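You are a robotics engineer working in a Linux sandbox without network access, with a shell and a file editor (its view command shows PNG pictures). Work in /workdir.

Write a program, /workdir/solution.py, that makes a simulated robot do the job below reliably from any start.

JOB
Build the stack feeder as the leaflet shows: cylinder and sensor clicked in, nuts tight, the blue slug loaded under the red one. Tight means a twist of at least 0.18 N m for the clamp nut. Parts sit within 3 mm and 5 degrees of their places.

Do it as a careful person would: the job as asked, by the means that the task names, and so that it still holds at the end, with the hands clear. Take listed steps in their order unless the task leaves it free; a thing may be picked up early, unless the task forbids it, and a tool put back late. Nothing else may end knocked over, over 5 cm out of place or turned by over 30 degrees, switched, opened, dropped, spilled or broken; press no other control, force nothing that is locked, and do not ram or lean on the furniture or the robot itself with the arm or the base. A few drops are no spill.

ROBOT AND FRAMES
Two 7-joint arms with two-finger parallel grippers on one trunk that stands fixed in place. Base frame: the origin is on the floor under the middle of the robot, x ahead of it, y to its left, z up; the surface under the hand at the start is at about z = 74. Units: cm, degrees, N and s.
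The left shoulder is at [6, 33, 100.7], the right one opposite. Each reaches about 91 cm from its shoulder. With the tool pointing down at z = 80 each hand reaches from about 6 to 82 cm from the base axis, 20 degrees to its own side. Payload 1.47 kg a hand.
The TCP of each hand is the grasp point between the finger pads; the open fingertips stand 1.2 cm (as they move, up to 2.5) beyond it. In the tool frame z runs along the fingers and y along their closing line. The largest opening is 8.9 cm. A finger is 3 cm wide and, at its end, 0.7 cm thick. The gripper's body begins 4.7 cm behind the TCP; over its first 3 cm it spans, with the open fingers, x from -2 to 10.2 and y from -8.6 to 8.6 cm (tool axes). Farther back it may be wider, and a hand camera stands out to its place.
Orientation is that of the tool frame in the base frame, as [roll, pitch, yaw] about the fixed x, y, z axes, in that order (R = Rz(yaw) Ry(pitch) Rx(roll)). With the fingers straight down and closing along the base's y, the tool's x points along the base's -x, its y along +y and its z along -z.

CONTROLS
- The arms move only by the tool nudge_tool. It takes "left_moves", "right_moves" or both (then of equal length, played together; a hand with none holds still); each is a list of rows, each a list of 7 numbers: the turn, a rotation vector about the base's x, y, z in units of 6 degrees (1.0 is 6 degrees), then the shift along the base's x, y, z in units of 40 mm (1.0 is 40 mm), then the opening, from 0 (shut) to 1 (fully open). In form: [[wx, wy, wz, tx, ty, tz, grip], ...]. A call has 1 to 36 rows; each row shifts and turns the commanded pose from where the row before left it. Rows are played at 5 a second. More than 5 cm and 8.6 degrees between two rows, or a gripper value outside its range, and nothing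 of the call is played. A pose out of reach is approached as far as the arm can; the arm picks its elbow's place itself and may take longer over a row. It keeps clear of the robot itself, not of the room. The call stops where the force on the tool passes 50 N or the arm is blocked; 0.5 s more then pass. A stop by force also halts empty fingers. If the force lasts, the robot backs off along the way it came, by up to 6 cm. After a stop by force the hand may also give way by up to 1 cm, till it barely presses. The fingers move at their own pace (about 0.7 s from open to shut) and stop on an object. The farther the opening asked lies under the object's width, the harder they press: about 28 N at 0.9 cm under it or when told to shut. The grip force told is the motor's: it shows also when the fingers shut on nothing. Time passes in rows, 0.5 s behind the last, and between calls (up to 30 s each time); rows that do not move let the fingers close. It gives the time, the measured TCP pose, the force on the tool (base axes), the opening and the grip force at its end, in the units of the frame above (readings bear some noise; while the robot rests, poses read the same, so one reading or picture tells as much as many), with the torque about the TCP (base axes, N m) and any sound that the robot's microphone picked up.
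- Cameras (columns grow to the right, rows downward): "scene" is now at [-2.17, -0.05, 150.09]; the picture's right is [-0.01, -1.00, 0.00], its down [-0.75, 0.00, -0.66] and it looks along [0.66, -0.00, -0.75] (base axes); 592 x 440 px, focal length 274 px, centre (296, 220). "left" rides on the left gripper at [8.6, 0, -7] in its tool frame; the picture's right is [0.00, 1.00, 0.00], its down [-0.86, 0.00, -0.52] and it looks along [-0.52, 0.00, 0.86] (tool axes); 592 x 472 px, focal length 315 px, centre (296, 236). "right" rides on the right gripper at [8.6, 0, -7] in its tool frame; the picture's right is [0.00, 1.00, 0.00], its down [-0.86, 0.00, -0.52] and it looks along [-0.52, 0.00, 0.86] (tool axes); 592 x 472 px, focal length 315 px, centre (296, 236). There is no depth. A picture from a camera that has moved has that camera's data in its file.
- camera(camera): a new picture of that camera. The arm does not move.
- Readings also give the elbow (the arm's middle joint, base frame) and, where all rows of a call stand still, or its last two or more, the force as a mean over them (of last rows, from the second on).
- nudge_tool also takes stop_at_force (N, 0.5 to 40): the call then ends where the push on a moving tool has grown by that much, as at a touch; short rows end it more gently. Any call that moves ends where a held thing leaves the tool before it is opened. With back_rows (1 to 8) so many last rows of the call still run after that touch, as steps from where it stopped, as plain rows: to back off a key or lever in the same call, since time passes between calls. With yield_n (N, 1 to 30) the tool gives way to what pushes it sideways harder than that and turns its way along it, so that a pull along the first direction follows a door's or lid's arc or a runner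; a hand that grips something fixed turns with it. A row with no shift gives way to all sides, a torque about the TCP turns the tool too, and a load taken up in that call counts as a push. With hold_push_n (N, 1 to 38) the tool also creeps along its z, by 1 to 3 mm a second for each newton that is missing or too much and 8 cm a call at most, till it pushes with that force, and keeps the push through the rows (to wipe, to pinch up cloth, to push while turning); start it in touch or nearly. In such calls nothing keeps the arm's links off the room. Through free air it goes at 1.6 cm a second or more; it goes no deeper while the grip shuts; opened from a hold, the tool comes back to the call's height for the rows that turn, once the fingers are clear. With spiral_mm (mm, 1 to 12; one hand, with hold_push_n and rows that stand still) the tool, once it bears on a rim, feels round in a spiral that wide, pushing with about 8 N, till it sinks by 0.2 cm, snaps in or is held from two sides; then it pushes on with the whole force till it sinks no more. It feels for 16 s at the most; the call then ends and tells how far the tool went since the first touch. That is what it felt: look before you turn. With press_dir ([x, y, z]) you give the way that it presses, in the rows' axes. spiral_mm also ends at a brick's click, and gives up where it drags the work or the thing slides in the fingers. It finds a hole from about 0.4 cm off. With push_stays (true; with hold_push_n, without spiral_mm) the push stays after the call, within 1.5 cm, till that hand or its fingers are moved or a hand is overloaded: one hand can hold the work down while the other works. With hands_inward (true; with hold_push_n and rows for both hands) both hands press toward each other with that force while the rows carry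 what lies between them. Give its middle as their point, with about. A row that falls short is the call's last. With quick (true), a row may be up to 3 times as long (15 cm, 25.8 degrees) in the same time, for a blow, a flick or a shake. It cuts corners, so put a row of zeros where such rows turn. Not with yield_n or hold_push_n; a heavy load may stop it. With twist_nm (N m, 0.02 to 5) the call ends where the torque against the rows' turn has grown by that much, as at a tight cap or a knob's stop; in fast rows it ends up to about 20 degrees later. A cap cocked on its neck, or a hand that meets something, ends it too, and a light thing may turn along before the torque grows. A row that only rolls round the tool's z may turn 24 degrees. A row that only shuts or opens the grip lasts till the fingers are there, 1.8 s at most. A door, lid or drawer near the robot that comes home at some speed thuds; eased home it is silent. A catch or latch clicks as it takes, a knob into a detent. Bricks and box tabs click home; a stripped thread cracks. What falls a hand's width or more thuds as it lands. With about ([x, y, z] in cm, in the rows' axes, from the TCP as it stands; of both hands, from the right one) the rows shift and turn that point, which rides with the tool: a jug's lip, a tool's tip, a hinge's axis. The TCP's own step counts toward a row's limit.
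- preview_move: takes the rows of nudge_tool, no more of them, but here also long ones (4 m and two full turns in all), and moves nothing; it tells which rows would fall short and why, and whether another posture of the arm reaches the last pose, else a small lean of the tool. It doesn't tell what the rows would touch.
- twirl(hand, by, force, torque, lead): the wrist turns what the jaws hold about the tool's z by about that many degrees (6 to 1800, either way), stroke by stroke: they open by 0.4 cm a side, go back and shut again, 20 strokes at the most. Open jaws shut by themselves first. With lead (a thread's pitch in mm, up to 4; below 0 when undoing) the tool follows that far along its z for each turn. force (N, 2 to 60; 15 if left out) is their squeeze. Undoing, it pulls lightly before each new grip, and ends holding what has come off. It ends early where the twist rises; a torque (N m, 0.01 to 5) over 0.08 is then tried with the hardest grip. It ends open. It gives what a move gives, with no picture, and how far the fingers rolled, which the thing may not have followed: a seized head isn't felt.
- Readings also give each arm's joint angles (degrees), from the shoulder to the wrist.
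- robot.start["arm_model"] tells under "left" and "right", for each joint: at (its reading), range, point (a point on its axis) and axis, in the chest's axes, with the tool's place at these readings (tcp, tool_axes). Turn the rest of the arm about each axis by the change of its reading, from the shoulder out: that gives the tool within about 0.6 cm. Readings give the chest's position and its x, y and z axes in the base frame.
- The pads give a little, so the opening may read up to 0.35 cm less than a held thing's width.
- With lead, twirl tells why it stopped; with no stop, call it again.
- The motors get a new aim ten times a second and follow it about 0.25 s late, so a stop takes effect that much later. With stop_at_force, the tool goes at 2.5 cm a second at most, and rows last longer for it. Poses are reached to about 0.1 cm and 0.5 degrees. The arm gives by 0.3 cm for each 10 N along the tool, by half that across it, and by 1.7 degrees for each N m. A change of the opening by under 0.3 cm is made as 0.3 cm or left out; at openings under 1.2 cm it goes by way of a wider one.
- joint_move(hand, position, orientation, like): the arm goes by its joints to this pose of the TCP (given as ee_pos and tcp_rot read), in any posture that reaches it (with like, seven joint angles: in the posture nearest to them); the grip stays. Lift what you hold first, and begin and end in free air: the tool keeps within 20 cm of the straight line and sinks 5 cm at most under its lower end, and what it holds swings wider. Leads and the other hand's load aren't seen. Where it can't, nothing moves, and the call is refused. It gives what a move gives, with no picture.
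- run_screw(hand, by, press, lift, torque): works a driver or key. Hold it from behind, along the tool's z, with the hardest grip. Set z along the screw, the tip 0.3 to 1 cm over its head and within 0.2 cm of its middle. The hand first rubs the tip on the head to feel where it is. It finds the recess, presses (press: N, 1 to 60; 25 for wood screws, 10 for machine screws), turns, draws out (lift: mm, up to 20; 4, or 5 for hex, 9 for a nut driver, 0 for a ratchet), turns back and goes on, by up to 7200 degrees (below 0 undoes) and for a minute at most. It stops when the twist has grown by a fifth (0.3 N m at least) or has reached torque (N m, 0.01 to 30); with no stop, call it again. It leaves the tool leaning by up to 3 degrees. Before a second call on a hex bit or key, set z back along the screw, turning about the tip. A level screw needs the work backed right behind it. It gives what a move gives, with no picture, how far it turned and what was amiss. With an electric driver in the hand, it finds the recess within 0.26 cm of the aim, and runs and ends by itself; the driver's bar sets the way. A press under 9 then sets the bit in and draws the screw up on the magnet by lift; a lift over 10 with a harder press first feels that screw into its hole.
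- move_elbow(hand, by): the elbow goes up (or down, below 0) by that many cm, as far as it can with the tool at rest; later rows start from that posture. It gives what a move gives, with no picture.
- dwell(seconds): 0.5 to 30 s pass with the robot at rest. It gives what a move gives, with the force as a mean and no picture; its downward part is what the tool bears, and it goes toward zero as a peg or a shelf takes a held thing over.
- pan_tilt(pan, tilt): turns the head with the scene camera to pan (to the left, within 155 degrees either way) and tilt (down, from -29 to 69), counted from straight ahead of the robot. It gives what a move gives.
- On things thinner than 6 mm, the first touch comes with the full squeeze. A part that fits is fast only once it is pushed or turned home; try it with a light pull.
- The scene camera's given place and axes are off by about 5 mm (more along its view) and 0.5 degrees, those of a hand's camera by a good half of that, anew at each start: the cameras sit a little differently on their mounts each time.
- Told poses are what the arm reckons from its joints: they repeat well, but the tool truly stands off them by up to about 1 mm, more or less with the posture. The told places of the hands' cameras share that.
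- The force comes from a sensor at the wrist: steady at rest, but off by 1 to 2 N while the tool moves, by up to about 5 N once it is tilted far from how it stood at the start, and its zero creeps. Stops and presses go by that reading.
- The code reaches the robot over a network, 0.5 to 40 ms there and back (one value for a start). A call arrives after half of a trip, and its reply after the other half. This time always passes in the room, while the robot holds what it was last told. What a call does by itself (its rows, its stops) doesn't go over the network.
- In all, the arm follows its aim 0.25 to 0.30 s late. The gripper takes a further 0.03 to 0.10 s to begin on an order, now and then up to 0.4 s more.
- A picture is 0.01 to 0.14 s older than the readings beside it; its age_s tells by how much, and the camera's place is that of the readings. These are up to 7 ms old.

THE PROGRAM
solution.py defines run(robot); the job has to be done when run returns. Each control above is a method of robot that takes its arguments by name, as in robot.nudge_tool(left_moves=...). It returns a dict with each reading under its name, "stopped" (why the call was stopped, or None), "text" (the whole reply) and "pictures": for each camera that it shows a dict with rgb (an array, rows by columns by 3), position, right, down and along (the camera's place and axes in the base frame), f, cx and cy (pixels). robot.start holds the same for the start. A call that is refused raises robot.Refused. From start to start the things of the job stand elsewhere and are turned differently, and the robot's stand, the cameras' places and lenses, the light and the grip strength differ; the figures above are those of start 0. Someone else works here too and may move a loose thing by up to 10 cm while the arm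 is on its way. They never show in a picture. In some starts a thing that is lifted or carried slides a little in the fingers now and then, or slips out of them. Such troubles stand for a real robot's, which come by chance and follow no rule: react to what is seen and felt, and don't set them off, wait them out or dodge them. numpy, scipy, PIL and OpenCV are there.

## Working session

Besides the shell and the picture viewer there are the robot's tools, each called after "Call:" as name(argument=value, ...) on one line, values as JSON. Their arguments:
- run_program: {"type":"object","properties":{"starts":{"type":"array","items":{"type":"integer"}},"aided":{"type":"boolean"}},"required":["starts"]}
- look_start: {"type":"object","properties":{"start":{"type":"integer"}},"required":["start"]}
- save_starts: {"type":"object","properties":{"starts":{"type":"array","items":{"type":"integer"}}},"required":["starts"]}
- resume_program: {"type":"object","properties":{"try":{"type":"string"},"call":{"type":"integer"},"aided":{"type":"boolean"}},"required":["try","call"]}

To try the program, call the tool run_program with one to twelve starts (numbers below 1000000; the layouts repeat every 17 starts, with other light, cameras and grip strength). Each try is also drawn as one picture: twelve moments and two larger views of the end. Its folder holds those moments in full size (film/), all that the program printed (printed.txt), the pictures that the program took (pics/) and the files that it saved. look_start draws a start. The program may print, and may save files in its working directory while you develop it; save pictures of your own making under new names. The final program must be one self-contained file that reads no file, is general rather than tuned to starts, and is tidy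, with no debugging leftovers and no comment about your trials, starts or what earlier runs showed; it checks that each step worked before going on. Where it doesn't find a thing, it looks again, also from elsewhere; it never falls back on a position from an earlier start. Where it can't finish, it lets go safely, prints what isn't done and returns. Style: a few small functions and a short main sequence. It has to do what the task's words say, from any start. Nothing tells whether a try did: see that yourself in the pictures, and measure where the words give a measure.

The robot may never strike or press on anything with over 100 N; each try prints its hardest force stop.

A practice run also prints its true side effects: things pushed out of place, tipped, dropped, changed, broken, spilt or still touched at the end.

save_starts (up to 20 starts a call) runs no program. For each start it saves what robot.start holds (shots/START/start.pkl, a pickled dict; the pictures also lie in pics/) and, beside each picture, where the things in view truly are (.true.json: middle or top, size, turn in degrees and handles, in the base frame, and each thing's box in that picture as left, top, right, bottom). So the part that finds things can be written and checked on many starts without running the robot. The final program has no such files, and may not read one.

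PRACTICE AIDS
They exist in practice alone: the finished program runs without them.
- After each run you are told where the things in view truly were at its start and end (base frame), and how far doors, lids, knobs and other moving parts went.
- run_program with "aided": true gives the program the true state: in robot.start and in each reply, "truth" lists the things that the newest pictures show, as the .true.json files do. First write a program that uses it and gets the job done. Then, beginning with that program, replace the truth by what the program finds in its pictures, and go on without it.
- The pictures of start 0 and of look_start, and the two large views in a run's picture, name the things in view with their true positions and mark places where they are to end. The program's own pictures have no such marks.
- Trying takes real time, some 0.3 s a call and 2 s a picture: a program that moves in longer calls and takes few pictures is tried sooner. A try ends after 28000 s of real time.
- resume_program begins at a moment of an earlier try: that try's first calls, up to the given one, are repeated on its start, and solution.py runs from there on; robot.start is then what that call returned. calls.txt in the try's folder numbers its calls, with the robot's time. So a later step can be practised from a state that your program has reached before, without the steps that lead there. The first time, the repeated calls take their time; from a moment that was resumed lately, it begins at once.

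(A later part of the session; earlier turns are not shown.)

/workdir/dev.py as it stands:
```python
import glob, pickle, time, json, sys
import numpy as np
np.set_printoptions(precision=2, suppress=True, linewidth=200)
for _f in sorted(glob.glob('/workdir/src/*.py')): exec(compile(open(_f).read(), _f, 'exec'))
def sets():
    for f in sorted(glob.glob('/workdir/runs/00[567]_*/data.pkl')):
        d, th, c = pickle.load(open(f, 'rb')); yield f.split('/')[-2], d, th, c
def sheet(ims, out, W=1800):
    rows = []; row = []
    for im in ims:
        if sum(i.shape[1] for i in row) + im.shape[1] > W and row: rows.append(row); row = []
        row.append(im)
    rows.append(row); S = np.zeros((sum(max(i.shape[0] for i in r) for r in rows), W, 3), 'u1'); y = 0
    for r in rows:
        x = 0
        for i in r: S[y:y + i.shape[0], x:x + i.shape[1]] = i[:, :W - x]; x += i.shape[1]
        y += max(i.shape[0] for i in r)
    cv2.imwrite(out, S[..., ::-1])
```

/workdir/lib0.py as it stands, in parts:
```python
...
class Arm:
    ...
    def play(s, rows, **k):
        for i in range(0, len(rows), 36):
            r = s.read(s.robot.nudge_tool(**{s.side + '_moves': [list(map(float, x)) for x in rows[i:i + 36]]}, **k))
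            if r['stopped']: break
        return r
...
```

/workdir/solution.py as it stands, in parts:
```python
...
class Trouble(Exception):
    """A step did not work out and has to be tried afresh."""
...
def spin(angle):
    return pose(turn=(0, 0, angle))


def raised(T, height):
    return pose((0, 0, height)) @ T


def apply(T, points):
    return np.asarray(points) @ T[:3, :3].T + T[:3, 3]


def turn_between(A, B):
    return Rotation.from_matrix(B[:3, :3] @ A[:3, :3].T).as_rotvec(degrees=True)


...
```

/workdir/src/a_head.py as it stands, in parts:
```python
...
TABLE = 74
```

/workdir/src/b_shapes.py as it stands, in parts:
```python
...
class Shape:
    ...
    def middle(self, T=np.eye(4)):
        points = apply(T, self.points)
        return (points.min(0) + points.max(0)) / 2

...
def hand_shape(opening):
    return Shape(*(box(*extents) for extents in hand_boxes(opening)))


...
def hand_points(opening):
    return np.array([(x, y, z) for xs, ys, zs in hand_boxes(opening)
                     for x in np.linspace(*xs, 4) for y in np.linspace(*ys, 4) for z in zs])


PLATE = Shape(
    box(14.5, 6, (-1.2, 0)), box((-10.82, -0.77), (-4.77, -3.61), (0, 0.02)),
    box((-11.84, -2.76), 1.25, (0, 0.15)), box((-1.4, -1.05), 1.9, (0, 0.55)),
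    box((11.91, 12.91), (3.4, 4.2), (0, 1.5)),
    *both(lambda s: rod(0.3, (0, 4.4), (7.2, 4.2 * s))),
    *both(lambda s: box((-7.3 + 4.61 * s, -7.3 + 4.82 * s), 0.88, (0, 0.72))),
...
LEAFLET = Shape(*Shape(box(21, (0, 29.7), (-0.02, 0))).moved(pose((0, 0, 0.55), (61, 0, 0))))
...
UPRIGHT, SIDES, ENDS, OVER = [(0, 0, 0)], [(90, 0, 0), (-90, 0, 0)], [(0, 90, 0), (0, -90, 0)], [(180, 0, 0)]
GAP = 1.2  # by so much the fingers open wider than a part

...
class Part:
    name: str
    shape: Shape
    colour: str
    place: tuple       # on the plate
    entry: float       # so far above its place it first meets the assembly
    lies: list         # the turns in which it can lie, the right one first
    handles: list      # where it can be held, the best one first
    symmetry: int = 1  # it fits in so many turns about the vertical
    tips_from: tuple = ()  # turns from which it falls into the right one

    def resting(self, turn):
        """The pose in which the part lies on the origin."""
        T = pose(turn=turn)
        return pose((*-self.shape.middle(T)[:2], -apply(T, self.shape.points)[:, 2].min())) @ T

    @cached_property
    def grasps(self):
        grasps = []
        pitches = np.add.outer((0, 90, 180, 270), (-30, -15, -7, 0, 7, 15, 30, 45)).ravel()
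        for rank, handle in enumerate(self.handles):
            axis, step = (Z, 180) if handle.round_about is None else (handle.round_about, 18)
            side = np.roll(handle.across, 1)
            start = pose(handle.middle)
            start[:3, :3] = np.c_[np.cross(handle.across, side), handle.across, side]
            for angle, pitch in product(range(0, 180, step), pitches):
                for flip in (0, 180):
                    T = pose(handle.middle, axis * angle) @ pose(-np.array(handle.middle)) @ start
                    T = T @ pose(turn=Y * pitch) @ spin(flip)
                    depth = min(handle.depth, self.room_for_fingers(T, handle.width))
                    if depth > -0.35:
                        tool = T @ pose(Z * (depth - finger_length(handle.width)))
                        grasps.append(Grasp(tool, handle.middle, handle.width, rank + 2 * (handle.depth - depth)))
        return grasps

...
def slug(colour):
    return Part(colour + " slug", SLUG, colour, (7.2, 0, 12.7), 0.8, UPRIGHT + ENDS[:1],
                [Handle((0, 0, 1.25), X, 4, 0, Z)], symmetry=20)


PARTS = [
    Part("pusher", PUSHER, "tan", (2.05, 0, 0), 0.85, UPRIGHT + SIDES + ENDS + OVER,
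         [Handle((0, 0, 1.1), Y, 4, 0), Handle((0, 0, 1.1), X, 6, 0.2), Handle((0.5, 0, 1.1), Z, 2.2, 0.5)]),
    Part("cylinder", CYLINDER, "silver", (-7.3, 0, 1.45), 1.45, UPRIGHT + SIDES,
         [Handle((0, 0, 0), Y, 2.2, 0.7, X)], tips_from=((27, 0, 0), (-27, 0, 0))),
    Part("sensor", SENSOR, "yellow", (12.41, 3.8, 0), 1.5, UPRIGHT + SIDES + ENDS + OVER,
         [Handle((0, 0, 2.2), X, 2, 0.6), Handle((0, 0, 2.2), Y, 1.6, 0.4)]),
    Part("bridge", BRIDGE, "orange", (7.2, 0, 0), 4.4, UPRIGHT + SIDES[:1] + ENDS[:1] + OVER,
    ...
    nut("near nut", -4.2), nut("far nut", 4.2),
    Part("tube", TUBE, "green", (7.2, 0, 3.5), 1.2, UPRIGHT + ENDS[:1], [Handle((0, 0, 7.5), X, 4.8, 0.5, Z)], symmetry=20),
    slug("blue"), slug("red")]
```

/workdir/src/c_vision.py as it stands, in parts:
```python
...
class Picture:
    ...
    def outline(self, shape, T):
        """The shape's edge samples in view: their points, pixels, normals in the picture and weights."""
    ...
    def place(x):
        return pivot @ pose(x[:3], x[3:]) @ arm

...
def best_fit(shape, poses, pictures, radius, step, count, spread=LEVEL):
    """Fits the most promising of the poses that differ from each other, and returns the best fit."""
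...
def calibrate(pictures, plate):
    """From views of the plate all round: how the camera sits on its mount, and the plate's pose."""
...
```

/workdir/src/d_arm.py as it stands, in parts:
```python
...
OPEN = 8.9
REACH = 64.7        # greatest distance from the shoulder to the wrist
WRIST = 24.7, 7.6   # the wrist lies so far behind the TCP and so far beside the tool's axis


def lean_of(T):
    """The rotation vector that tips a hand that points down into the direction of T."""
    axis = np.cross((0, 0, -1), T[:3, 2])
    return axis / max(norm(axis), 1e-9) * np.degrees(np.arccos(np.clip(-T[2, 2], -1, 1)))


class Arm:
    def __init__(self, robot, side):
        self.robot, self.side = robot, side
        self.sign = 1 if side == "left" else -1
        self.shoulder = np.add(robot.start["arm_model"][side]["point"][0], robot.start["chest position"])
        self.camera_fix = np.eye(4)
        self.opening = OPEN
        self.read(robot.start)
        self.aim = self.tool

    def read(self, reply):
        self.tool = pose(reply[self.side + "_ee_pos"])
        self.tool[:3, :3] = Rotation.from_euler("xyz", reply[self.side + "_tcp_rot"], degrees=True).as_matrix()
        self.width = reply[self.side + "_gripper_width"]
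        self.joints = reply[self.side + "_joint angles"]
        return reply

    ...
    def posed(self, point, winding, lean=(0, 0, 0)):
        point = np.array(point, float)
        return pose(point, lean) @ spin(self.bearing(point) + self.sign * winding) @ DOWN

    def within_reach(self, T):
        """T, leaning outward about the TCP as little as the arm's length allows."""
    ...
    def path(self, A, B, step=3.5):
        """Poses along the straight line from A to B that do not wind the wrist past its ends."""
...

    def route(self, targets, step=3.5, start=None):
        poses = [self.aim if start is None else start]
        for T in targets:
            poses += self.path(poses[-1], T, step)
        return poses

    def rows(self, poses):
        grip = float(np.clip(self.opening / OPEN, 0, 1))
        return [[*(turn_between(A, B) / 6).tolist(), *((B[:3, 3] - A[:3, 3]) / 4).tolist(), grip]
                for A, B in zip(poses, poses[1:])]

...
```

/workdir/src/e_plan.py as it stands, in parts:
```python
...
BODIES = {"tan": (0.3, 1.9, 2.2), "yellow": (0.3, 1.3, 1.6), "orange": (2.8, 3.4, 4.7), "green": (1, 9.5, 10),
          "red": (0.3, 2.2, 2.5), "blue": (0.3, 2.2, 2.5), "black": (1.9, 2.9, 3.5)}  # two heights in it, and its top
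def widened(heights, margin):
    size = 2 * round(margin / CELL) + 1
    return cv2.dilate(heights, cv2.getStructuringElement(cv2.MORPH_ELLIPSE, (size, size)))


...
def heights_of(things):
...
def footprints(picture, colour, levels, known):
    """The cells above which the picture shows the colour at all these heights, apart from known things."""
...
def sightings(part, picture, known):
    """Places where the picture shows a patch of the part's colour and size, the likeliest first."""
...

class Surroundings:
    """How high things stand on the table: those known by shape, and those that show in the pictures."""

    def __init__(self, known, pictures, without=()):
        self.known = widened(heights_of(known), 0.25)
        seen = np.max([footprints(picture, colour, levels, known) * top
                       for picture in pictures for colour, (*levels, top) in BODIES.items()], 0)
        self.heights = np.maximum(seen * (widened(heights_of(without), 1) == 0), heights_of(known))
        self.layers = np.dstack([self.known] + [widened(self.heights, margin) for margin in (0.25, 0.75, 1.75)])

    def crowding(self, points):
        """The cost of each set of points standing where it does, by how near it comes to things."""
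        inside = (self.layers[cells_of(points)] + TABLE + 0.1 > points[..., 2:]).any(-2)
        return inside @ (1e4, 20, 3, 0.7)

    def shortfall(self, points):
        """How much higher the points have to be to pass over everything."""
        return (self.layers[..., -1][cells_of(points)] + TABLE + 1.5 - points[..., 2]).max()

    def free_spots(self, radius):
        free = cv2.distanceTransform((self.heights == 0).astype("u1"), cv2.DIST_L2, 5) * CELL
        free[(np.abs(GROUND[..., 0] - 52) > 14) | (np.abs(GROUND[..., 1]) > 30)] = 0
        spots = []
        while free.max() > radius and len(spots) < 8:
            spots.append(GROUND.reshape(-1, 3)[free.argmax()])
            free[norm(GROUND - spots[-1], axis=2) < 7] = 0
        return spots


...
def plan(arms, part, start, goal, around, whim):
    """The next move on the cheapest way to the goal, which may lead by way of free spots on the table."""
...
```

```bash
cd /workdir && ls runs | tail -40; ls runs/$(ls runs | tail -1); ls shots | head -30; cat shots/0/pics/000_scene.true.json | head -c 4500; cat t_scene.py; cat t_cal.py
```

```text
002_start0
003_start0
004_start0
005_start17
005_start18
006_start17
006_start19
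006_start20
006_start21
006_start22
006_start23
006_start24
006_start25
007_start26
007_start27
007_start28
007_start29
007_start30
007_start31
007_start32
007_start33
008_start30
009_start21
009_start25
calls.txt
film
film.png
pics
printed.txt
solution.py
0
1
10
11
12
13
14
15
16
2
3
4
5
6
7
8
9
{"time_s": 0.0, "things": [{"name": "feed pusher", "centre": [47.7, 14.4, 75.1], "size": [6.0, 4.0, 2.2], "yaw": 74.0, "tilt": 0, "foot_top_z": [74.0, 76.2], "box": [240, 250, 262, 268]}, {"name": "tube bridge", "centre": [71.5, -18.1, 76.3], "size": [5.6, 10.8, 4.7], "yaw": 166.0, "tilt": 0, "foot_top_z": [74.0, 78.7], "box": [326, 194, 356, 215]}, {"name": "stack tube", "centre": [73.9, -1.7, 79.0], "size": [4.8, 4.8, 10.0], "yaw": 131.0, "tilt": 0, "foot_top_z": [74.0, 84.0], "box": [292, 180, 305, 208]}, {"name": "test slug", "centre": [46.8, 0.7, 75.2], "size": [4.0, 4.0, 2.5], "yaw": -3.0, "tilt": 0, "foot_top_z": [74.0, 76.5], "box": [286, 253, 299, 268]}, {"name": "test slug", "centre": [54.9, -29.9, 75.2], "size": [4.0, 4.0, 2.5], "yaw": 12.0, "tilt": 0, "foot_top_z": [74.0, 76.5], "box": [375, 233, 388, 246]}, {"name": "feed cylinder", "centre": [63.0, 33.1, 75.3], "size": [12.2, 2.6, 3.6], "yaw": 179.0, "tilt": 90, "foot_top_z": [74.0, 76.6], "box": [197, 210, 210, 238]}, {"name": "light sensor", "centre": [53.0, -10.1, 74.8], "size": [2.0, 1.6, 4.0], "yaw": 16.0, "tilt": 90, "foot_top_z": [74.0, 75.6], "box": [318, 241, 331, 250]}, {"name": "clamp nut", "centre": [52.7, -22.0, 75.5], "size": [2.6, 2.6, 3.0], "yaw": 2.0, "tilt": 0, "foot_top_z": [74.0, 77.0], "box": [356, 239, 364, 249]}, {"name": "clamp nut", "centre": [53.5, 5.6, 75.5], "size": [2.6, 2.6, 3.0], "yaw": 64.0, "tilt": 0, "foot_top_z": [74.0, 77.0], "box": [274, 238, 282, 248]}, {"name": "camera tray",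 "centre": [61.5, -49.5, 75.7], "size": [26.0, 26.0, 3.5], "yaw": -90.0, "tilt": 0, "foot_top_z": [74.0, 77.5], "box": [390, 195, 486, 256]}]}from dev import *
cal = pickle.load(open('cal.pkl', 'rb')); ims = []
TN = {'pusher': 'feed pusher', 'cylinder': 'feed cylinder', 'sensor': 'light sensor', 'bridge': 'tube bridge', 'near nut': 'clamp nut', 'tube': 'stack tube', 'blue slug': 'test slug', 'red slug': 'test slug'}
for name, d, th, c in sets():
    t = [t for t in th if t['name'] == 'leaflet'][0]
    true = pose((*t['centre'][:2], TABLE)) @ spin(t['yaw']) @ pose((0, -9.65, 0))
    plate = cal[name, 'left'][1]
    sc = Picture(d['scene']); t0 = time.time()
    g = best_fit(PLATE, [plate], [sc], 4, .3, 1)
    sc.pose = pose(plate[:3, 3] - g.pose[:3, 3]) @ sc.pose
    f = best_fit(LEAFLET, [pose((80, 0, TABLE)) @ spin(a) for a in range(-116, -63, 2)], [sc], 25, .6, 1)
    s = f'{name} leaflet {(inv(true) @ f.pose)[:2, 3]} {turn_between(true, f.pose)[2]:.1f} {f.support:.2f}'
    known = [(PLATE, plate), (LEAFLET, f.pose)]
    for part in PARTS:
        if part.name not in TN: continue
        c = sightings(part, sc, known); tr = np.array([t['centre'][:2] for t in th if t['name'] == TN[part.name]])
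        s += f' | {part.name[:4]} ' + ','.join('%.1f' % norm(tr - q[:2], axis=1).min() for q in c[:3])
    t1 = time.time(); S = Surroundings(known, [sc])
    print(s, '%.1f %.1f' % (t1 - t0, time.time() - t1))
    ims.append(cv2.applyColorMap(np.clip(S.heights * 25, 0, 255).astype('u1'), cv2.COLORMAP_TURBO)[:300, 40:490, ::-1][::-1, ::-1])
sheet(ims, 'v/a.png')
from dev import *
out = {}
for name, d, th, c in sets():
    t0 = time.time()
    sc = Picture(d['scene'])
    poses = [pose((65, 0, 75.2)) @ spin(a) for a in range(-120, -59, 4)]
    f = best_fit(PLATE, poses, [sc], 22, .6, 1)
    s = f'{name} scene {f.pose[:3,3]} {turn_between(np.eye(4), f.pose)[2]:.1f} {f.support:.2f} {time.time()-t0:.1f}s'
    for side in ('left', 'right'):
        ps = [Picture(d[f'cal_{side}_{u}']) for u in (20, 120, 220, 320)]
        for p, u in zip(ps, (20, 120, 220, 320)): p.screens = [(hand_shape(8.9), d[f'cal_{side}_{u}']['tool'])]
        g = best_fit(PLATE, [f.pose], ps, 3, .2, 1)
        fix, h = calibrate(ps, g.pose)
        out[name, side] = fix, h.pose
        s += f'\n    {side} fix {fix[:3,3]} {turn_between(np.eye(4), fix)} plate {h.pose[:3,3]} {turn_between(spin(-90), h.pose)} {h.support:.2f} {time.time()-t0:.1f}s'
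    print(s)
pickle.dump(out, open('cal.pkl', 'wb'))
```

View /workdir/start0/pics/000_scene.png

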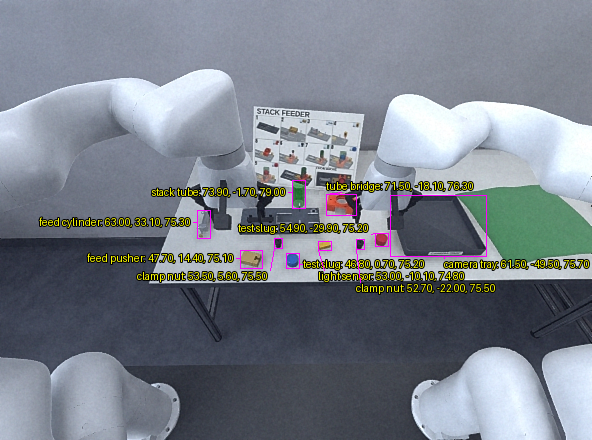

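```bash
cd /workdir && python - <<'EOF'
import re
s = open('src/d_arm.py').read()
s = s.replace('''        self.read(robot.start)
        self.aim = self.tool
''', '''        self.read(robot.start)
''')
s = s.replace('''WRIST = 24.7, 7.6   # the wrist lies so far behind the TCP and so far beside the tool's axis
''', '''WRIST = 24.7, 7.6   # the wrist lies so far behind the TCP and so far beside the tool's axis
ELBOW_UP = [-29, -25, 0, 135, 0, 70, -90]
''')
i = s.index('    def route(self')
s = s[:i] + '''    def play(self, poses, **options):
        """Takes the tool through the poses in as few calls as possible and returns the last reply."""
        grip = float(np.clip(self.opening / OPEN, 0, 1))
        rows = [[*(turn_between(A, B) / 6).tolist(), *((B[:3, 3] - A[:3, 3]) / 4).tolist(), grip]
                for A, B in zip([self.tool] + poses, poses)]
        for first in range(0, len(rows), 36):
            reply = self.read(self.robot.nudge_tool(**{self.side + "_moves": rows[first:first + 36]}, **options))
            if reply["stopped"]:
                break
        return reply

    def go(self, *targets, step=3):
        poses = [self.tool]
        for T in targets:
            poses += self.path(poses[-1], T, step)
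        reply = self.play(poses[1:])
        if reply["stopped"] or norm(self.tool[:3, 3] - targets[-1][:3, 3]) > 0.6:
            raise Trouble(f"the {self.side} hand did not get to its aim: {reply['stopped']}")

    def touches(self, target, force=4, step=0.12):
        """Goes slowly to the target, and tells whether a touch stopped it."""
        return bool(self.play(self.path(self.tool, target, step), stop_at_force=force)["stopped"])

    def press(self, force, **options):
        return self.play([self.tool] * 8, hold_push_n=force, press_dir=[0, 0, -1], **options)

    def grip(self, opening):
        self.opening = opening
        self.play([self.tool])

    def park(self):
        T = self.posed((33, 48 * self.sign, 103), 90)
        if norm(self.tool[:3, 3] - T[:3, 3]) > 1:
            angles = Rotation.from_matrix(T[:3, :3]).as_euler("xyz", degrees=True)
            self.read(self.robot.joint_move(hand=self.side, position=T[:3, 3].tolist(), orientation=angles.tolist(),
                                            like=ELBOW_UP))

    def look(self):
        self.read(self.robot.dwell(seconds=0.5))
        picture = Picture(self.robot.camera(camera=self.side)["pictures"][self.side], self.camera_fix)
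        picture.screens = [(hand_shape(round(self.width, 1)), self.tool)]
        return picture
'''
open('src/d_arm.py', 'w').write(s)
EOF
cat > src/f_steps.py <<'EOF'


# ---------------------------------------------------------------- looking

def travel(arm, target, around, load=np.empty((0, 3))):
    """Takes the hand, and the points of its load, over everything on the table to the target."""
    points = np.vstack([hand_points(round(arm.width, 1)), load])
    ends = arm.tool, target
    height = max(T[2, 3] + around.shortfall(apply(T, points)) for T in [arm.tool] + arm.path(*ends, 1))
    arm.go(*(raised(T, max(0, height - T[2, 3])) for T in ends), target)


def look_at(arm, point, winding, around, height=15):
    T = arm.posed((*point[:2], TABLE + height), winding) @ pose((3, 0, 0))
    T = arm.within_reach(T)
    travel(arm, raised(T, max(0, around.shortfall(apply(T, hand_points(OPEN))))), around)
    return arm.look()


class Bench:
    """What is known of the table: the plate, the leaflet and the parts that are built in."""

    def __init__(self, robot):
        self.robot = robot
        self.arms = [Arm(robot, "left"), Arm(robot, "right")]
        self.scene_fix = np.eye(4)
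        self.things = {}
        self.around = None

    def overview(self):
        for arm in self.arms:
            arm.park()
        return Picture(self.robot.camera(camera="scene")["pictures"]["scene"], self.scene_fix)

    def survey(self):
        self.robot.pan_tilt(pan=0, tilt=50)
        scene = self.overview()
        rough = best_fit(PLATE, [pose((65, 0, TABLE + 1.2)) @ spin(a) for a in range(-120, -59, 4)], [scene], 22, 0.6, 1).pose
        views = []
        for arm in self.arms:
            pictures = []
            for winding in (20, 120, 220, 320):
                T = arm.posed((*rough[:2, 3], TABLE + 19), winding) @ pose((3, 0, 0))
                T[0, 3] = min(T[0, 3], rough[0, 3])
                arm.go(arm.within_reach(T))
                pictures.append(arm.look())
            arm.camera_fix, found = calibrate(pictures, best_fit(PLATE, [rough], pictures, 3, 0.2, 1).pose)
            if found.support < 0.6:
                raise Trouble("the base plate is not found")
            for picture in pictures:
                picture.pose = picture.told @ arm.camera_fix
            views += pictures
            arm.park()
        plate = fit(PLATE, found.pose, views).pose
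        scene.pose = pose(plate[:3, 3] - best_fit(PLATE, [plate], [scene], 4, 0.3, 1).pose[:3, 3]) @ scene.pose
        self.scene_fix = inv(scene.told) @ scene.pose
        leaflet = best_fit(LEAFLET, [pose((80, 0, TABLE)) @ spin(a) for a in range(-116, -63, 2)], [scene], 25, 0.6, 1)
        leaflet = best_fit(LEAFLET, [leaflet.pose], views + [scene], 3, 0.2, 1)
        self.things = {"plate": (PLATE, plate), "leaflet": (LEAFLET, leaflet.pose)}

    @property
    def known(self):
        return list(self.things.values())

    def place_of(self, part):
        return self.things["plate"][1] @ pose(part.place)

    def nearest_arm(self, point):
        return min(self.arms, key=lambda arm: norm(point - arm.shoulder))


def recognise(part, spot, pictures, radius):
    yaws = range(0, 360, 8)
    poses = [pose((*spot[:2], TABLE)) @ spin(yaw) @ part.resting(turn) for turn in part.lies for yaw in yaws]
    return best_fit(part.shape, poses, pictures, radius, 0.2, 16)


def find(bench, part, hints):
    """The pose of the loose part; also maps its surroundings."""
    scene = bench.overview()
    bench.around = Surroundings(bench.known, [scene])
    for spot in [*hints, *sightings(part, scene, bench.known)[:4]]:
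        arm = bench.nearest_arm(spot)
        arm.opening = OPEN
        pictures = [look_at(arm, spot, winding, bench.around) for winding in (45, 315)]
        found = recognise(part, spot, pictures, 3)
        print("recognised", part.name, found.pose[:3, 3].round(2), turn_between(np.eye(4), found.pose).round(), round(found.support, 2))
        if found.support > 0.5:
            bench.around = Surroundings(bench.known, [scene, *pictures], [(part.shape, found.pose)])
            return found.pose
        withdraw(arm, bench.around)
    raise Trouble("it is nowhere to be seen")


def withdraw(arm, around):
    travel(arm, arm.posed((33, 48 * arm.sign, 103), np.clip(arm.winding(arm.tool), 60, 300)), around)
    arm.park(True)


# ---------------------------------------------------------------- handling

IN_HAND = (0.25, 0.05, 0.15, 1.5, 4, 1.5)  # how unsure the pose of a held part is, in the tool's axes
ON_PLATE = (0.2, 0.2, 0.08, 0.15, 0.15, 0.7)


def backed(T, distance):
    return T @ pose((0, 0, -distance))


class Hold:
    """A part in the fingers of an arm."""

    def __init__(self, arm, part, grasp):
        self.arm, self.part, self.grasp = arm, part, grasp
        self.offset = inv(grasp.tool)

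    @property
    def pose(self):
        return self.arm.tool @ self.offset

    def tool_for(self, T):
        return T @ inv(self.offset)

    def check(self):
        if not -0.5 < self.arm.width - self.grasp.width < 0.3:
            raise Trouble("it is not in the fingers")

    def measure(self):
        """Looks how the part sits in the fingers, and returns the picture."""
        picture = self.arm.look()
        self.check()
        pivot = self.arm.tool @ pose(apply(self.offset, self.grasp.middle))
        found = fit(self.part.shape, self.pose, [picture], IN_HAND, (12, 8, 5, 3, 2, 2), pivot)
        change = inv(pivot) @ found.pose @ inv(self.pose) @ pivot
        print("  in hand", change[:3, 3].round(3), turn_between(np.eye(4), change).round(1), round(found.support, 2))
        self.offset = inv(self.arm.tool) @ found.pose
        debug(picture, [(self.part.shape, self.pose)])
        picture.screens.append((self.part.shape, self.pose))
        return picture

    def release(self):
        self.arm.grip(self.grasp.width + GAP)
        self.arm.go(backed(self.arm.tool, 3), step=1)


def pick(bench, part, start, move):
    arm, grasp = move.arm, move.grasp
    for other in bench.arms:
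        if other is not arm and not other.parked:
            withdraw(other, bench.around)
    arm.opening = grasp.width + GAP
    travel(arm, backed(start @ grasp.tool, 4), bench.around.including(part.shape, start))
    picture = arm.look()
    found = fit(part.shape, start, [picture], (0.2, 0.2, 0.001, 0.01, 0.01, 2))
    print("  before grasp", (found.pose - start)[:3, 3].round(3), turn_between(start, found.pose).round(1), round(found.support, 2), "width", arm.width, arm.opening)
    debug(picture, [(part.shape, found.pose)])
    if found.support < 0.4:
        raise Trouble("it has been moved")
    target = found.pose @ grasp.tool
    arm.go(backed(target, 3))
    if arm.touches(target, 5, 0.3):
        raise Trouble("the fingers met something")
    arm.grip(0)
    hold = Hold(arm, part, grasp)
    error = inv(arm.tool) @ target
    hold.offset = pose(error[:3, 3] * (1, 0, 1)) @ hold.offset
    print("  gripped", arm.width, error[:3, 3].round(3), turn_between(np.eye(4), error).round(1))
    hold.check()
    return hold


def carry(bench, hold, target):
    hold.arm.go(raised(hold.arm.tool, 2), step=0.7)
    travel(hold.arm, hold.tool_for(target), bench.around, apply(hold.offset, hold.part.shape.points[::5]))


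def set_down(bench, hold, target):
    carry(bench, hold, raised(target, 1.5))
    hold.measure()
    hold.arm.go(hold.tool_for(raised(target, 0.8)))
    touched = hold.arm.touches(hold.tool_for(raised(target, -0.4)), 2.5, 0.08)
    print("  set down", touched, (hold.pose - target)[:3, 3].round(2))
    hold.release()


def line_up(bench, hold, target):
    """Brings the part over its place, as the hand's camera sees both, and returns that place."""
    part, arm = hold.part, hold.arm
    shape, base = bench.things[part.base]
    seat = inv(base) @ target
    carry(bench, hold, raised(target, part.entry + 1))
    for _ in range(4):
        picture = hold.measure()
        picture.screens += [thing for name, thing in bench.things.items() if name != part.base]
        found = fit(shape, base, [picture], ON_PLATE, pivot=pose(target[:3, 3]))
        debug(picture, [(shape, found.pose)], True)
        target = found.pose @ seat
        miss = raised(target, part.entry + 0.4) - hold.pose
        print("  base", (target - base @ seat)[:3, 3].round(3), turn_between(base, found.pose).round(2), round(found.support, 2), "miss", miss[:3, 3].round(3), turn_between(hold.pose, target).round(1))
        if norm(miss[:2, 3]) < 0.04 and norm(turn_between(hold.pose, target)) < 1 and abs(miss[2, 3]) < 0.3:
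            break
        arm.go(hold.tool_for(raised(target, part.entry + 0.4)))
    return target


def insert(bench, hold, target):
    part, arm = hold.part, hold.arm
    target = line_up(bench, hold, target)
    touched = arm.touches(hold.tool_for(raised(target, -0.2 if part.push else 0)))
    print("  lowered", touched, (hold.pose - target)[:3, 3].round(2))
    if part.colour == "black":
        for _ in range(4):
            reply = arm.read(bench.robot.twirl(hand=arm.side, by=1800, lead=1, torque=0.25))
            print(reply["text"][:600])
            print("  twirled", (hold.pose - target)[:3, 3].round(2))
            if "twist" in str(reply["stopped"]):
                break
    elif (hold.pose - target)[2, 3] > 0.12:
        reply = arm.press(part.push or 8, spiral_mm=3)
        print(reply["text"][:600])
        print("  pressed", (hold.pose - target)[:3, 3].round(2))
    hold.release()
    return target


def mount(bench, part):
    hints = []
    for attempt in range(4):
        start = find(bench, part, hints or hint(bench, part))
        move = plan(bench.arms, part, start, bench.place_of(part), bench.around, 0)
        print("plan", part.name, move.arm.side, move.final, "pick lean", lean_of(start @ move.grasp.tool).round(), "wind", move.arm.winding(start @ move.grasp.tool).round(),
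              "place lean", lean_of(move.target @ move.grasp.tool).round(), "wind", move.arm.winding(move.target @ move.grasp.tool).round(), move.target[:3, 3].round(1), turn_between(np.eye(4), move.target).round(), move.grasp.width)
        hold = pick(bench, part, start, move)
        if move.final:
            T = insert(bench, hold, move.target)
            if "slug" not in part.name:
                bench.things[part.name] = part.shape, T
            picture = move.arm.look()
            found = fit(part.shape, T, [picture], (0.2, 0.2, 0.1, 2, 2, 2))
            print("  placed", (found.pose - T)[:3, 3].round(3), turn_between(T, found.pose).round(1), round(found.support, 2))
            debug(picture, [(part.shape, found.pose)])
            withdraw(move.arm, bench.around.including(part.shape, T))
            return
        set_down(bench, hold, move.target)
        withdraw(move.arm, bench.around.including(part.shape, move.target))
        hints = [move.target[:3, 3]]
    raise Trouble("too many moves")
EOF
python - <<'EOF'
s = open('/workdir/src/d_arm.py').read()
i = s.index('    def park(self)'); j = s.index('    def look(self)')
s = s[:i] + '''    def park(self):
        T = self.posed((33, 48 * self.sign, 103), 90)
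        angles = Rotation.from_matrix(T[:3, :3]).as_euler("xyz", degrees=True).tolist()
        self.read(self.robot.joint_move(hand=self.side, position=T[:3, 3].tolist(), orientation=angles, like=ELBOW_UP))
        self.parked = True

''' + s[j:]
s = s.replace('''        grip = float(np.clip(self.opening / OPEN, 0, 1))
''', '''        self.parked = False
        grip = float(np.clip(self.opening / OPEN, 0, 1))
''').replace('''        self.opening = OPEN
''', '''        self.opening = OPEN
        self.parked = False
''')
open('/workdir/src/d_arm.py', 'w').write(s)
s = open('/workdir/src/f_steps.py').read()
s = s.replace('''        for arm in self.arms:
            arm.park()
        return Picture''', '''        for arm in self.arms:
            if not arm.parked:
                arm.park()
        return Picture''').replace('arm.park(True)', 'arm.park()')
open('/workdir/src/f_steps.py', 'w').write(s)
s = open('/workdir/src/e_plan.py').read()
i = s.index('class Surroundings'); j = s.index('    def crowding')
s = s[:i] + '''class Surroundings:
    """How high things stand on the table: those known by shape, and those that show in the pictures."""

    def __init__(self, known, pictures, without=()):
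        seen = np.max([footprints(picture, colour, levels, known) * top
                       for picture in pictures for colour, (*levels, top) in BODIES.items()], 0)
        self.known = heights_of(known)
        self.heights = np.maximum(seen * (widened(heights_of(without), 1) == 0), self.known)

    def including(self, shape, T):
        more = object.__new__(Surroundings)
        more.known, more.heights = self.known, np.maximum(self.heights, heights_of([(shape, T)]))
        return more

    @cached_property
    def layers(self):
        return np.dstack([self.known] + [widened(self.heights, margin) for margin in (0.25, 0.75, 1.75)])

''' + s[j:]
open('/workdir/src/e_plan.py', 'w').write(s)
s = open('/workdir/src/b_shapes.py').read()
s = s.replace('''    tips_from: tuple = ()  # turns from which it falls into the right one
''', '''    tips_from: tuple = ()  # turns from which it falls into the right one
    base: str = "plate"    # the thing that it is lined up with
    push: float = 0        # the force that clicks it in
''').replace("tips_from=((27, 0, 0), (-27, 0, 0)))", "tips_from=((27, 0, 0), (-27, 0, 0)), push=30)").replace("Y, 1.6, 0.4)])", "Y, 1.6, 0.4)], push=25)").replace("X, 4, 0, Z)], symmetry=20)", 'X, 4, 0, Z)], symmetry=20, base="tube")').replace("X, 4.8, 0.5, Z)], symmetry=20)", 'X, 4.8, 0.5, Z)], symmetry=20, base="bridge")')
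open('/workdir/src/b_shapes.py', 'w').write(s)
EOF
cat > x_dev.py <<'EOF'

import pickle, time, traceback
np.set_printoptions(precision=3, suppress=True, linewidth=200)
TRUTH, COUNT = [], [0]
TN = {'pusher': 'feed pusher', 'cylinder': 'feed cylinder', 'sensor': 'light sensor', 'bridge': 'tube bridge', 'near nut': 'clamp nut', 'far nut': 'clamp nut', 'tube': 'stack tube', 'blue slug': 'test slug', 'red slug': 'test slug'}
def hint(bench, part):
    if part.name not in ('cylinder', 'tube', 'bridge'): return []
    return [np.array(t['centre']) for t in TRUTH if t['name'] == TN[part.name]][-1:]
def debug(picture, things, again=False):
    im = np.clip(picture.image * 200, 0, 255).astype('u1')
    im = cv2.resize(im, None, fx=2, fy=2, interpolation=cv2.INTER_CUBIC)
    for shape, T in things:
        for p in picture.outline(shape, T)[1]: cv2.circle(im, tuple(np.round((p * 2 + .5) * 8).astype(int)), 8, (255, 0, 255), -1, cv2.LINE_AA, 3)
    cv2.imwrite('dbg_%03d%s.jpg' % (COUNT[0], 'b' if again else ''), im[..., ::-1])
class Spy:
    def __init__(self, robot): self.robot = robot; self.start = robot.start; TRUTH.extend(robot.start.get('truth') or [])
    def __getattr__(self, name):
        def call(**kw):
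            r = getattr(self.robot, name)(**kw); COUNT[0] += 1
            TRUTH.extend(r.get('truth') or [])
            extra = {k: v for k, v in r.items() if k == 'stopped' and v or 'sound' in k and v}
            if extra or 'reach' in r['text']: print('    [%d t=%s %s %s] %s %s' % (COUNT[0], r.get('t'), name, {k: v for k, v in kw.items() if 'moves' not in k}, extra, [l for l in r['text'].split('\n') if 'reach' in l]))
            return r
        return call
def run(robot):
    robot = Spy(robot)
    bench = Bench(robot)
    try:
        bench.survey()
        print('plate', bench.things['plate'][1][:3, 3], 'leaflet', bench.things['leaflet'][1][:3, 3], [t['centre'] for t in TRUTH if t['name'] == 'leaflet'][:1])
        for part in PARTS:
            print('=====', part.name, COUNT[0])
            mount(bench, part)
    except Exception:
        print(traceback.format_exc())
EOF
cat src/*.py x_dev.py > solution.py
cat > t_plan.py <<'EOF'
from dev import *
cal = pickle.load(open('cal.pkl', 'rb'))
class R: start = pickle.load(open('shots/0/start.pkl', 'rb'))
arms = [Arm(R, 'left'), Arm(R, 'right')]
TN = {'pusher': 'feed pusher', 'cylinder': 'feed cylinder', 'sensor': 'light sensor', 'bridge': 'tube bridge', 'near nut': 'clamp nut', 'far nut': 'clamp nut', 'tube': 'stack tube', 'blue slug': 'test slug', 'red slug': 'test slug'}
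print([(p.name, len(p.grasps)) for p in PARTS])
for name, d, th, c in list(sets())[:int(sys.argv[1])]:
    t = [t for t in th if t['name'] == 'leaflet'][0]
    leaflet = pose((*t['centre'][:2], TABLE)) @ spin(t['yaw']) @ pose((0, -9.65, 0))
    plate = cal[name, 'left'][1]; sc = Picture(d['scene'])
    sc.pose = pose(plate[:3, 3] - best_fit(PLATE, [plate], [sc], 4, .3, 1).pose[:3, 3]) @ sc.pose
    known = [(PLATE, plate), (LEAFLET, leaflet)]
    print(name, plate[:2, 3])
    for part in PARTS:
        t = [t for t in th if t['name'] == TN[part.name]][-1 if part.name in ('far nut', 'red slug') else 0]
        T = pose((*t['centre'][:2], TABLE)) @ spin(t['yaw']) @ part.resting((90, 0, 0) if t['tilt'] > 45 else (0, 0, 0))
        for k in range(4):
            t0 = time.time()
            around = Surroundings(known, [sc], [(part.shape, T)])
            try: m = plan(arms, part, T, plate @ pose(part.place), around, 0)
            except Trouble as e: print('  ', part.name, 'TROUBLE', e); break
            a, b = T @ m.grasp.tool, m.target @ m.grasp.tool
            print('  %-9s %-5s w%.1f from %s lean %2.0f wind %3.0f to %s tilt %2.0f lean %2.0f wind %3.0f %s %.1fs' % (part.name, m.arm.side, m.grasp.width, T[:2, 3].round(), norm(lean_of(a)), m.arm.winding(a), m.target[:2, 3].round(), np.degrees(np.arccos(min(1, m.target[2, 2]))), norm(lean_of(b)), m.arm.winding(b), 'final' if m.final else '', time.time() - t0))
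            if m.final: break
            T = m.target
            if 10 < np.degrees(np.arccos(min(1, T[2, 2]))) < 45: T = pose((*part.shape.middle(T)[:2], TABLE)) @ spin(np.degrees(np.arctan2(T[1, 0], T[0, 0]))) @ part.resting((0, 0, 0))
        if 'slug' not in part.name: known.append((part.shape, plate @ pose(part.place)))
EOF
timeout 550 python t_plan.py 3
```

```text
[('pusher', 176), ('cylinder', 412), ('sensor', 96), ('bridge', 184), ('near nut', 352), ('far nut', 352), ('tube', 464), ('blue slug', 384), ('red slug', 384)]
005_start18 [69.5   0.16]
  pusher    right w4.0 from [ 53. -12.] lean  0 wind 203 to [69. -2.] tilt  0 lean  0 wind 297 final 0.2s
   cylinder TROUBLE no hand can get at it
  sensor    left  w2.0 from [64. 31.] lean  0 wind 214 to [50. 32.] tilt 90 lean  0 wind 274  0.5s
  sensor    left  w2.0 from [50. 32.] lean 30 wind  96 to [50.  6.] tilt  0 lean 60 wind 119  0.5s
  sensor    right w2.0 from [50.  6.] lean  0 wind 132 to [ 73. -12.] tilt  0 lean  0 wind 198 final 0.3s
  bridge    right w5.6 from [ 60. -31.] lean  0 wind 100 to [69. -7.] tilt  0 lean  0 wind 203 final 0.6s
  near nut  right w2.6 from [ 73. -26.] lean  0 wind 223 to [65. -7.] tilt  0 lean  0 wind 186 final 0.4s
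  far nut   right w2.6 from [59. 10.] lean  7 wind 206 to [74. -7.] tilt  0 lean  7 wind 183 final 0.4s
  tube      right w4.8 from [ 75. -33.] lean  0 wind 188 to [69. -7.] tilt  0 lean  0 wind 185 final 0.5s
  blue slug right w4.0 from [ 51. -23.] lean  0 wind 184 to [69. -7.] tilt  0 lean  0 wind 185 final 0.5s
  red slug  right w4.0 from [ 64. -17.] lean  0 wind 172 to [69. -7.] tilt  0 lean  0 wind 185 final 0.5s
006_start17 [64.43  5.22]
  pusher    left  w4.0 from [48. 14.] lean  7 wind 278 to [64.  3.] tilt  0 lean  7 wind 117 final 0.2s
   cylinder TROUBLE no hand can get at it
  sensor    right w2.0 from [52. -8.] lean 30 wind 278 to [ 59. -16.] tilt  0 lean 60 wind 260  0.5s
  sensor    right w2.0 from [ 59. -16.] lean  0 wind  77 to [68. -7.] tilt  0 lean  0 wind 202 final 0.2s
  bridge    right w5.6 from [ 72. -18.] lean  0 wind 117 to [64. -2.] tilt  0 lean  0 wind 208 final 0.6s
  near nut  right w2.6 from [ 53. -22.] lean  0 wind 209 to [60. -2.] tilt  0 lean  0 wind 174 final 0.3s
  far nut   right w2.6 from [54.  6.] lean  0 wind 173 to [69. -2.] tilt  0 lean  0 wind 188 final 0.4s
  tube      right w4.8 from [74. -2.] lean  7 wind 182 to [64. -2.] tilt  0 lean  7 wind 172 final 0.4s
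  blue slug right w4.0 from [47.  1.] lean  0 wind 169 to [64. -2.] tilt  0 lean  0 wind 172 final 0.4s
  red slug  right w4.0 from [ 55. -30.] lean  0 wind 172 to [64. -2.] tilt  0 lean  0 wind 172 final 0.5s
006_start19 [59.44  0.17]
  pusher    left  w4.0 from [51. 35.] lean  0 wind 175 to [59. -2.] tilt  0 lean  0 wind 123 final 0.2s
   cylinder TROUBLE no hand can get at it
  sensor    left  w2.0 from [38. 22.] lean 30 wind 287 to [43. 12.] tilt  0 lean 60 wind 116  0.5s
  sensor    right w2.0 from [43. 12.] lean  0 wind 141 to [ 63. -12.] tilt  0 lean  0 wind 200 final 0.2s
  bridge    right w5.6 from [ 69. -34.] lean  0 wind 178 to [59. -7.] tilt  0 lean  0 wind 206 final 0.2s
  near nut  right w2.6 from [40. -6.] lean  0 wind 183 to [55. -7.] tilt  0 lean  0 wind 172 final 0.3s
  far nut   right w2.6 from [ 73. -17.] lean  0 wind 195 to [64. -7.] tilt  0 lean  0 wind 186 final 0.4s
  tube      right w4.8 from [ 50. -22.] lean  0 wind 191 to [59. -7.] tilt  0 lean  0 wind 188 final 0.4s
  blue slug right w4.0 from [47.  1.] lean  0 wind 174 to [59. -7.] tilt  0 lean  0 wind 188 final 0.4s
  red slug  right w4.0 from [ 42. -23.] lean  0 wind 171 to [59. -7.] tilt  0 lean  0 wind 188 final 0.4s
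```

```bash
cd /workdir && sed -i 's/^GAP = 1.2/GAP = 0.8/; s/(handle.round_about, 18)/(handle.round_about, 20)/; s/tips_from=((27, 0, 0), (-27, 0, 0))/tips_from=((32, 0, 0), (-32, 0, 0))/; s/symmetry=20/symmetry=18/' src/b_shapes.py && timeout 550 python t_plan.py 3 | grep -i "cyl\|start"; cat src/*.py x_dev.py > solution.py
```

```text
[('pusher', 176), ('cylinder', 384), ('sensor', 96), ('bridge', 184), ('near nut', 312), ('far nut', 312), ('tube', 432), ('blue slug', 360), ('red slug', 360)]
005_start18 [69.5   0.16]
   cylinder TROUBLE no hand can get at it
006_start17 [64.43  5.22]
   cylinder TROUBLE no hand can get at it
006_start19 [59.44  0.17]
   cylinder TROUBLE no hand can get at it
```

```bash
cd /workdir && cat > t_c.py <<'EOF'
from dev import *
p = PARTS[1]
for turn in [(90,0,0), (-90,0,0), (32,0,0), (-32,0,0), (0,0,0)]:
    T = pose((55, 0, TABLE)) @ p.resting(turn); print(turn, T[2,3]-TABLE)
    for i, g in enumerate(p.grasps):
        t = T @ g.tool; l = lean_of(t)
        if abs(l[1]) < 1 and abs(l[0]) < 62 and i % 2 == 0:
            print('   ', i, l.round(), 'cost %.2f' % g.cost, 'low %.2f' % (apply(t, hand_points(g.width + GAP))[:, 2].min() - TABLE))
EOF
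python t_c.py
```

```text
(90, 0, 0) 1.2999999999999972
    142 [-30.   0.  -0.] cost 1.42 low 0.22
    180 [-10.   0.  -0.] cost 0.00 low 0.25
    228 [10.  0.  0.] cost 0.00 low 0.25
(-90, 0, 0) 1.2999999999999972
    204 [-10.  -0.  -0.] cost 0.00 low 0.25
    252 [10. -0.  0.] cost 0.00 low 0.25
    286 [30. -0.  0.] cost 1.42 low 0.22
(32, 0, 0) 1.7913575685065268
    36 [32. -0.  0.] cost 0.00 low 0.04
    92 [52. -0.  0.] cost 0.67 low -0.17
    228 [-48.   0.  -0.] cost 0.00 low -0.31
    336 [12.  0.  0.] cost 0.67 low 1.00
(-32, 0, 0) 1.7913575685065268
    36 [-32.  -0.  -0.] cost 0.00 low 0.04
    92 [-12.  -0.  -0.] cost 0.67 low 1.00
    204 [48. -0.  0.] cost 0.00 low -0.31
    336 [-52.   0.  -0.] cost 0.67 low -0.17
(0, 0, 0) 1.2999999999999972
    6 [ 0. -0.  0.] cost 0.00 low -28.49
    36 [ 0. -0.  0.] cost 0.00 low 0.62
    92 [20. -0.  0.] cost 0.67 low 0.22
    336 [-20.   0.  -0.] cost 0.67 low 0.22
```

```bash
cd /workdir && sed -i 's/(handle.round_about, 20)/(handle.round_about, 22.5)/; s/product(range(0, 180, step), pitches)/product(np.arange(0, 180, step), pitches)/; s/tips_from=((32, 0, 0), (-32, 0, 0))/tips_from=((30, 0, 0), (-30, 0, 0))/; s/symmetry=18/symmetry=16/' src/b_shapes.py && timeout 550 python t_plan.py 3 | grep -i "cyl\|start"; cat src/*.py x_dev.py > solution.py
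```

```text
[('pusher', 176), ('cylinder', 356), ('sensor', 96), ('bridge', 184), ('near nut', 304), ('far nut', 304), ('tube', 408), ('blue slug', 328), ('red slug', 328)]
005_start18 [69.5   0.16]
  cylinder  left  w2.2 from [82. 23.] lean 27 wind 158 to [50. 28.] tilt 30 lean 40 wind 190  0.6s
  cylinder  left  w2.2 from [50. 28.] lean  0 wind 187 to [70.  7.] tilt  0 lean  0 wind 111 final 0.2s
006_start17 [64.43  5.22]
  cylinder  left  w2.2 from [65. 33.] lean 23 wind 179 to [47. 24.] tilt 30 lean 38 wind 164  0.7s
  cylinder  left  w2.2 from [47. 24.] lean  0 wind 162 to [64. 13.] tilt  0 lean  0 wind 289 final 0.2s
006_start19 [59.44  0.17]
  cylinder  left  w2.2 from [44. 14.] lean 23 wind 251 to [42. 12.] tilt 30 lean 38 wind 209  0.6s
  cylinder  left  w2.2 from [42. 12.] lean  0 wind 210 to [59.  7.] tilt  0 lean  0 wind 115 final 0.2s
```

Call:
run_program(starts=[0], aided=true)

```text
start 0: the program ran to its end; ended at 921 s after 331 calls; force stops 0; side effects: none; picture: runs/010_start0/film.png
truly, at the start (base frame, cm): feed pusher middle [47.7, 14.4, 75.1], turned 74.0 degrees; tube bridge middle [71.5, -18.1, 76.3], turned 166.0 degrees; stack tube middle [73.9, -1.7, 79.0], turned 131.0 degrees; test slug middle [46.8, 0.7, 75.2], turned -3.0 degrees; test slug middle [54.9, -29.9, 75.2], turned 12.0 degrees; feed cylinder middle [63.0, 33.1, 75.3], turned 179.0 degrees; light sensor middle [53.0, -10.1, 74.8], turned 16.0 degrees; clamp nut middle [52.7, -22.0, 75.5], turned 2.0 degrees; clamp nut middle [53.5, 5.6, 75.5], turned 64.0 degrees; camera tray middle [61.5, -49.5, 75.7], turned -90.0 degrees
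truly, at the end (base frame, cm): feed pusher middle [64.5, 3.1, 76.3], turned -90.0 degrees; tube bridge middle [64.5, -2.0, 77.5], turned 90.0 degrees; stack tube middle [64.5, -2.0, 83.7], turned 2.0 degrees; test slug middle [47.6, 9.6, 75.2], turned 2.0 degrees; test slug middle [54.9, -29.9, 75.2], turned 12.0 degrees; feed cylinder middle [64.5, 10.9, 77.2], turned -90.0 degrees; clamp nut middle [68.7, -2.0, 80.2], turned -9.0 degrees; clamp nut middle [60.3, -2.0, 80.2], turned -27.0 degrees; leaflet middle [91.8, -4.6, 87.3], turned -99.0 degrees
  before grasp [ 0.05  -0.023 -0.   ] [-0.  -0.  -0.4] 0.68 width 5.61 5.6
  gripped 4.81 [ 0.007 -0.001 -0.038] [-0.  0.  0.]
  in hand [-0.136  0.069  0.065] [-1.1  1.7 -0.1] 0.58
  base [-0.028 -0.096  0.06 ] [ 0.09 -0.13 -0.13] 0.84 miss [-0.021  0.092 -0.492] [ 1.9  1.3 -0.2]
  in hand [ 0.055 -0.006 -0.026] [0.5 0.6 0.2] 0.69
  base [-0.033 -0.074  0.038] [ 0.07 -0.09 -0.18] 0.75 miss [-0.157  0.028 -0.056] [-0.3  0.6  0.4]
  in hand [0.021 0.024 0.008] [-0.4  1.1  0.8] 0.58
  base [-0.047 -0.075  0.036] [ 0.1  -0.1  -0.24] 0.76 miss [-0.113  0.034 -0.033] [0.5 1.  0.7]
  in hand [-0.016  0.014 -0.03 ] [0.3 0.1 0.5] 0.6
  base [-0.042 -0.078  0.033] [ 0.08 -0.1  -0.16] 0.75 miss [-0.077  0.05   0.018] [0.2 0.2 0.9]
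    [311 t=865.4 nudge_tool {'stop_at_force': 4}] {'stopped': "stopped in row 10 (left hand): the force on the tool changed by as much as was asked; the commanded pose now lies on the row's line, as far along as the tool got"} []
  lowered True [0.01 0.01 0.99]
    [312 t=875.2 nudge_tool {'hold_push_n': 8, 'press_dir': [0, 0, -1], 'spiral_mm': 3}] {'stopped': 'stopped in row 8 (left hand): it sank and bears again, or is held from two sides; the commanded pose is now the measured one'} []
t: 875.2
left_ee_pos: [64.5, -1.86, 87.95]
left_tcp_rot: [179.4, -4.2, -20.7]
left_wrist_force: [-0.5, -0.2, 0.2]
left_mean force: [1.19, -0.97, 6.66]
left_moment: [-0.03, 0.0, 0.01]
left_gripper_width: 4.81
left_finger_force: 27.8
left_joint angles: [28.2, 44.0, 4.1, 68.8, -3.4, 63.0, 11.8]
left_elbow: [27.11, 21.3, 118.1]
right_ee_pos: [33.0, -48.0, 103.01]
right_tcp_rot: [180.0, -0.2, 60.9]
right_wrist_force: [0.1, 0.3, 0.8]
right_mean force: [0.15, 0.14, 0.76]
right_moment: [-0.04, 0.02, 0.02]
right_gripper_width: 3.44
right_finger_force: 0.1
right_joint angles: [-28.1, -33.6, -0.8, 136.9,
  pressed [ 0.1  -0.04 -0.06]
  placed [ 0.05   0.07  -0.113] [-0.1 -0.2  0.1] 0.84
===== blue slug 318
recognised blue slug [46.72  0.66 74.  ] [ -0.  -0. 100.] 0.72
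plan blue slug right True pick lean [-0. -0. -0.] wind 188.0 place lean [-0. -0. -0.] wind 185.0 [64.5 -2.  87.9] [-0.  0. 90.] 4
  before grasp [0. 0. 0.] [0. 0. 0.] 0.0 width 4.83 4.8
Traceback (most recent call last):
  File "solution.py", line 972, in run
    mount(bench, part)
    ~~~~~^^^^^^^^^^^^^
  File "solution.py", line 925, in mount
    hold = pick(bench, part, start, move)
  File "solution.py", line 850, in pick
    raise Trouble("it has been moved")
<run_path>.Trouble: it has been moved
```

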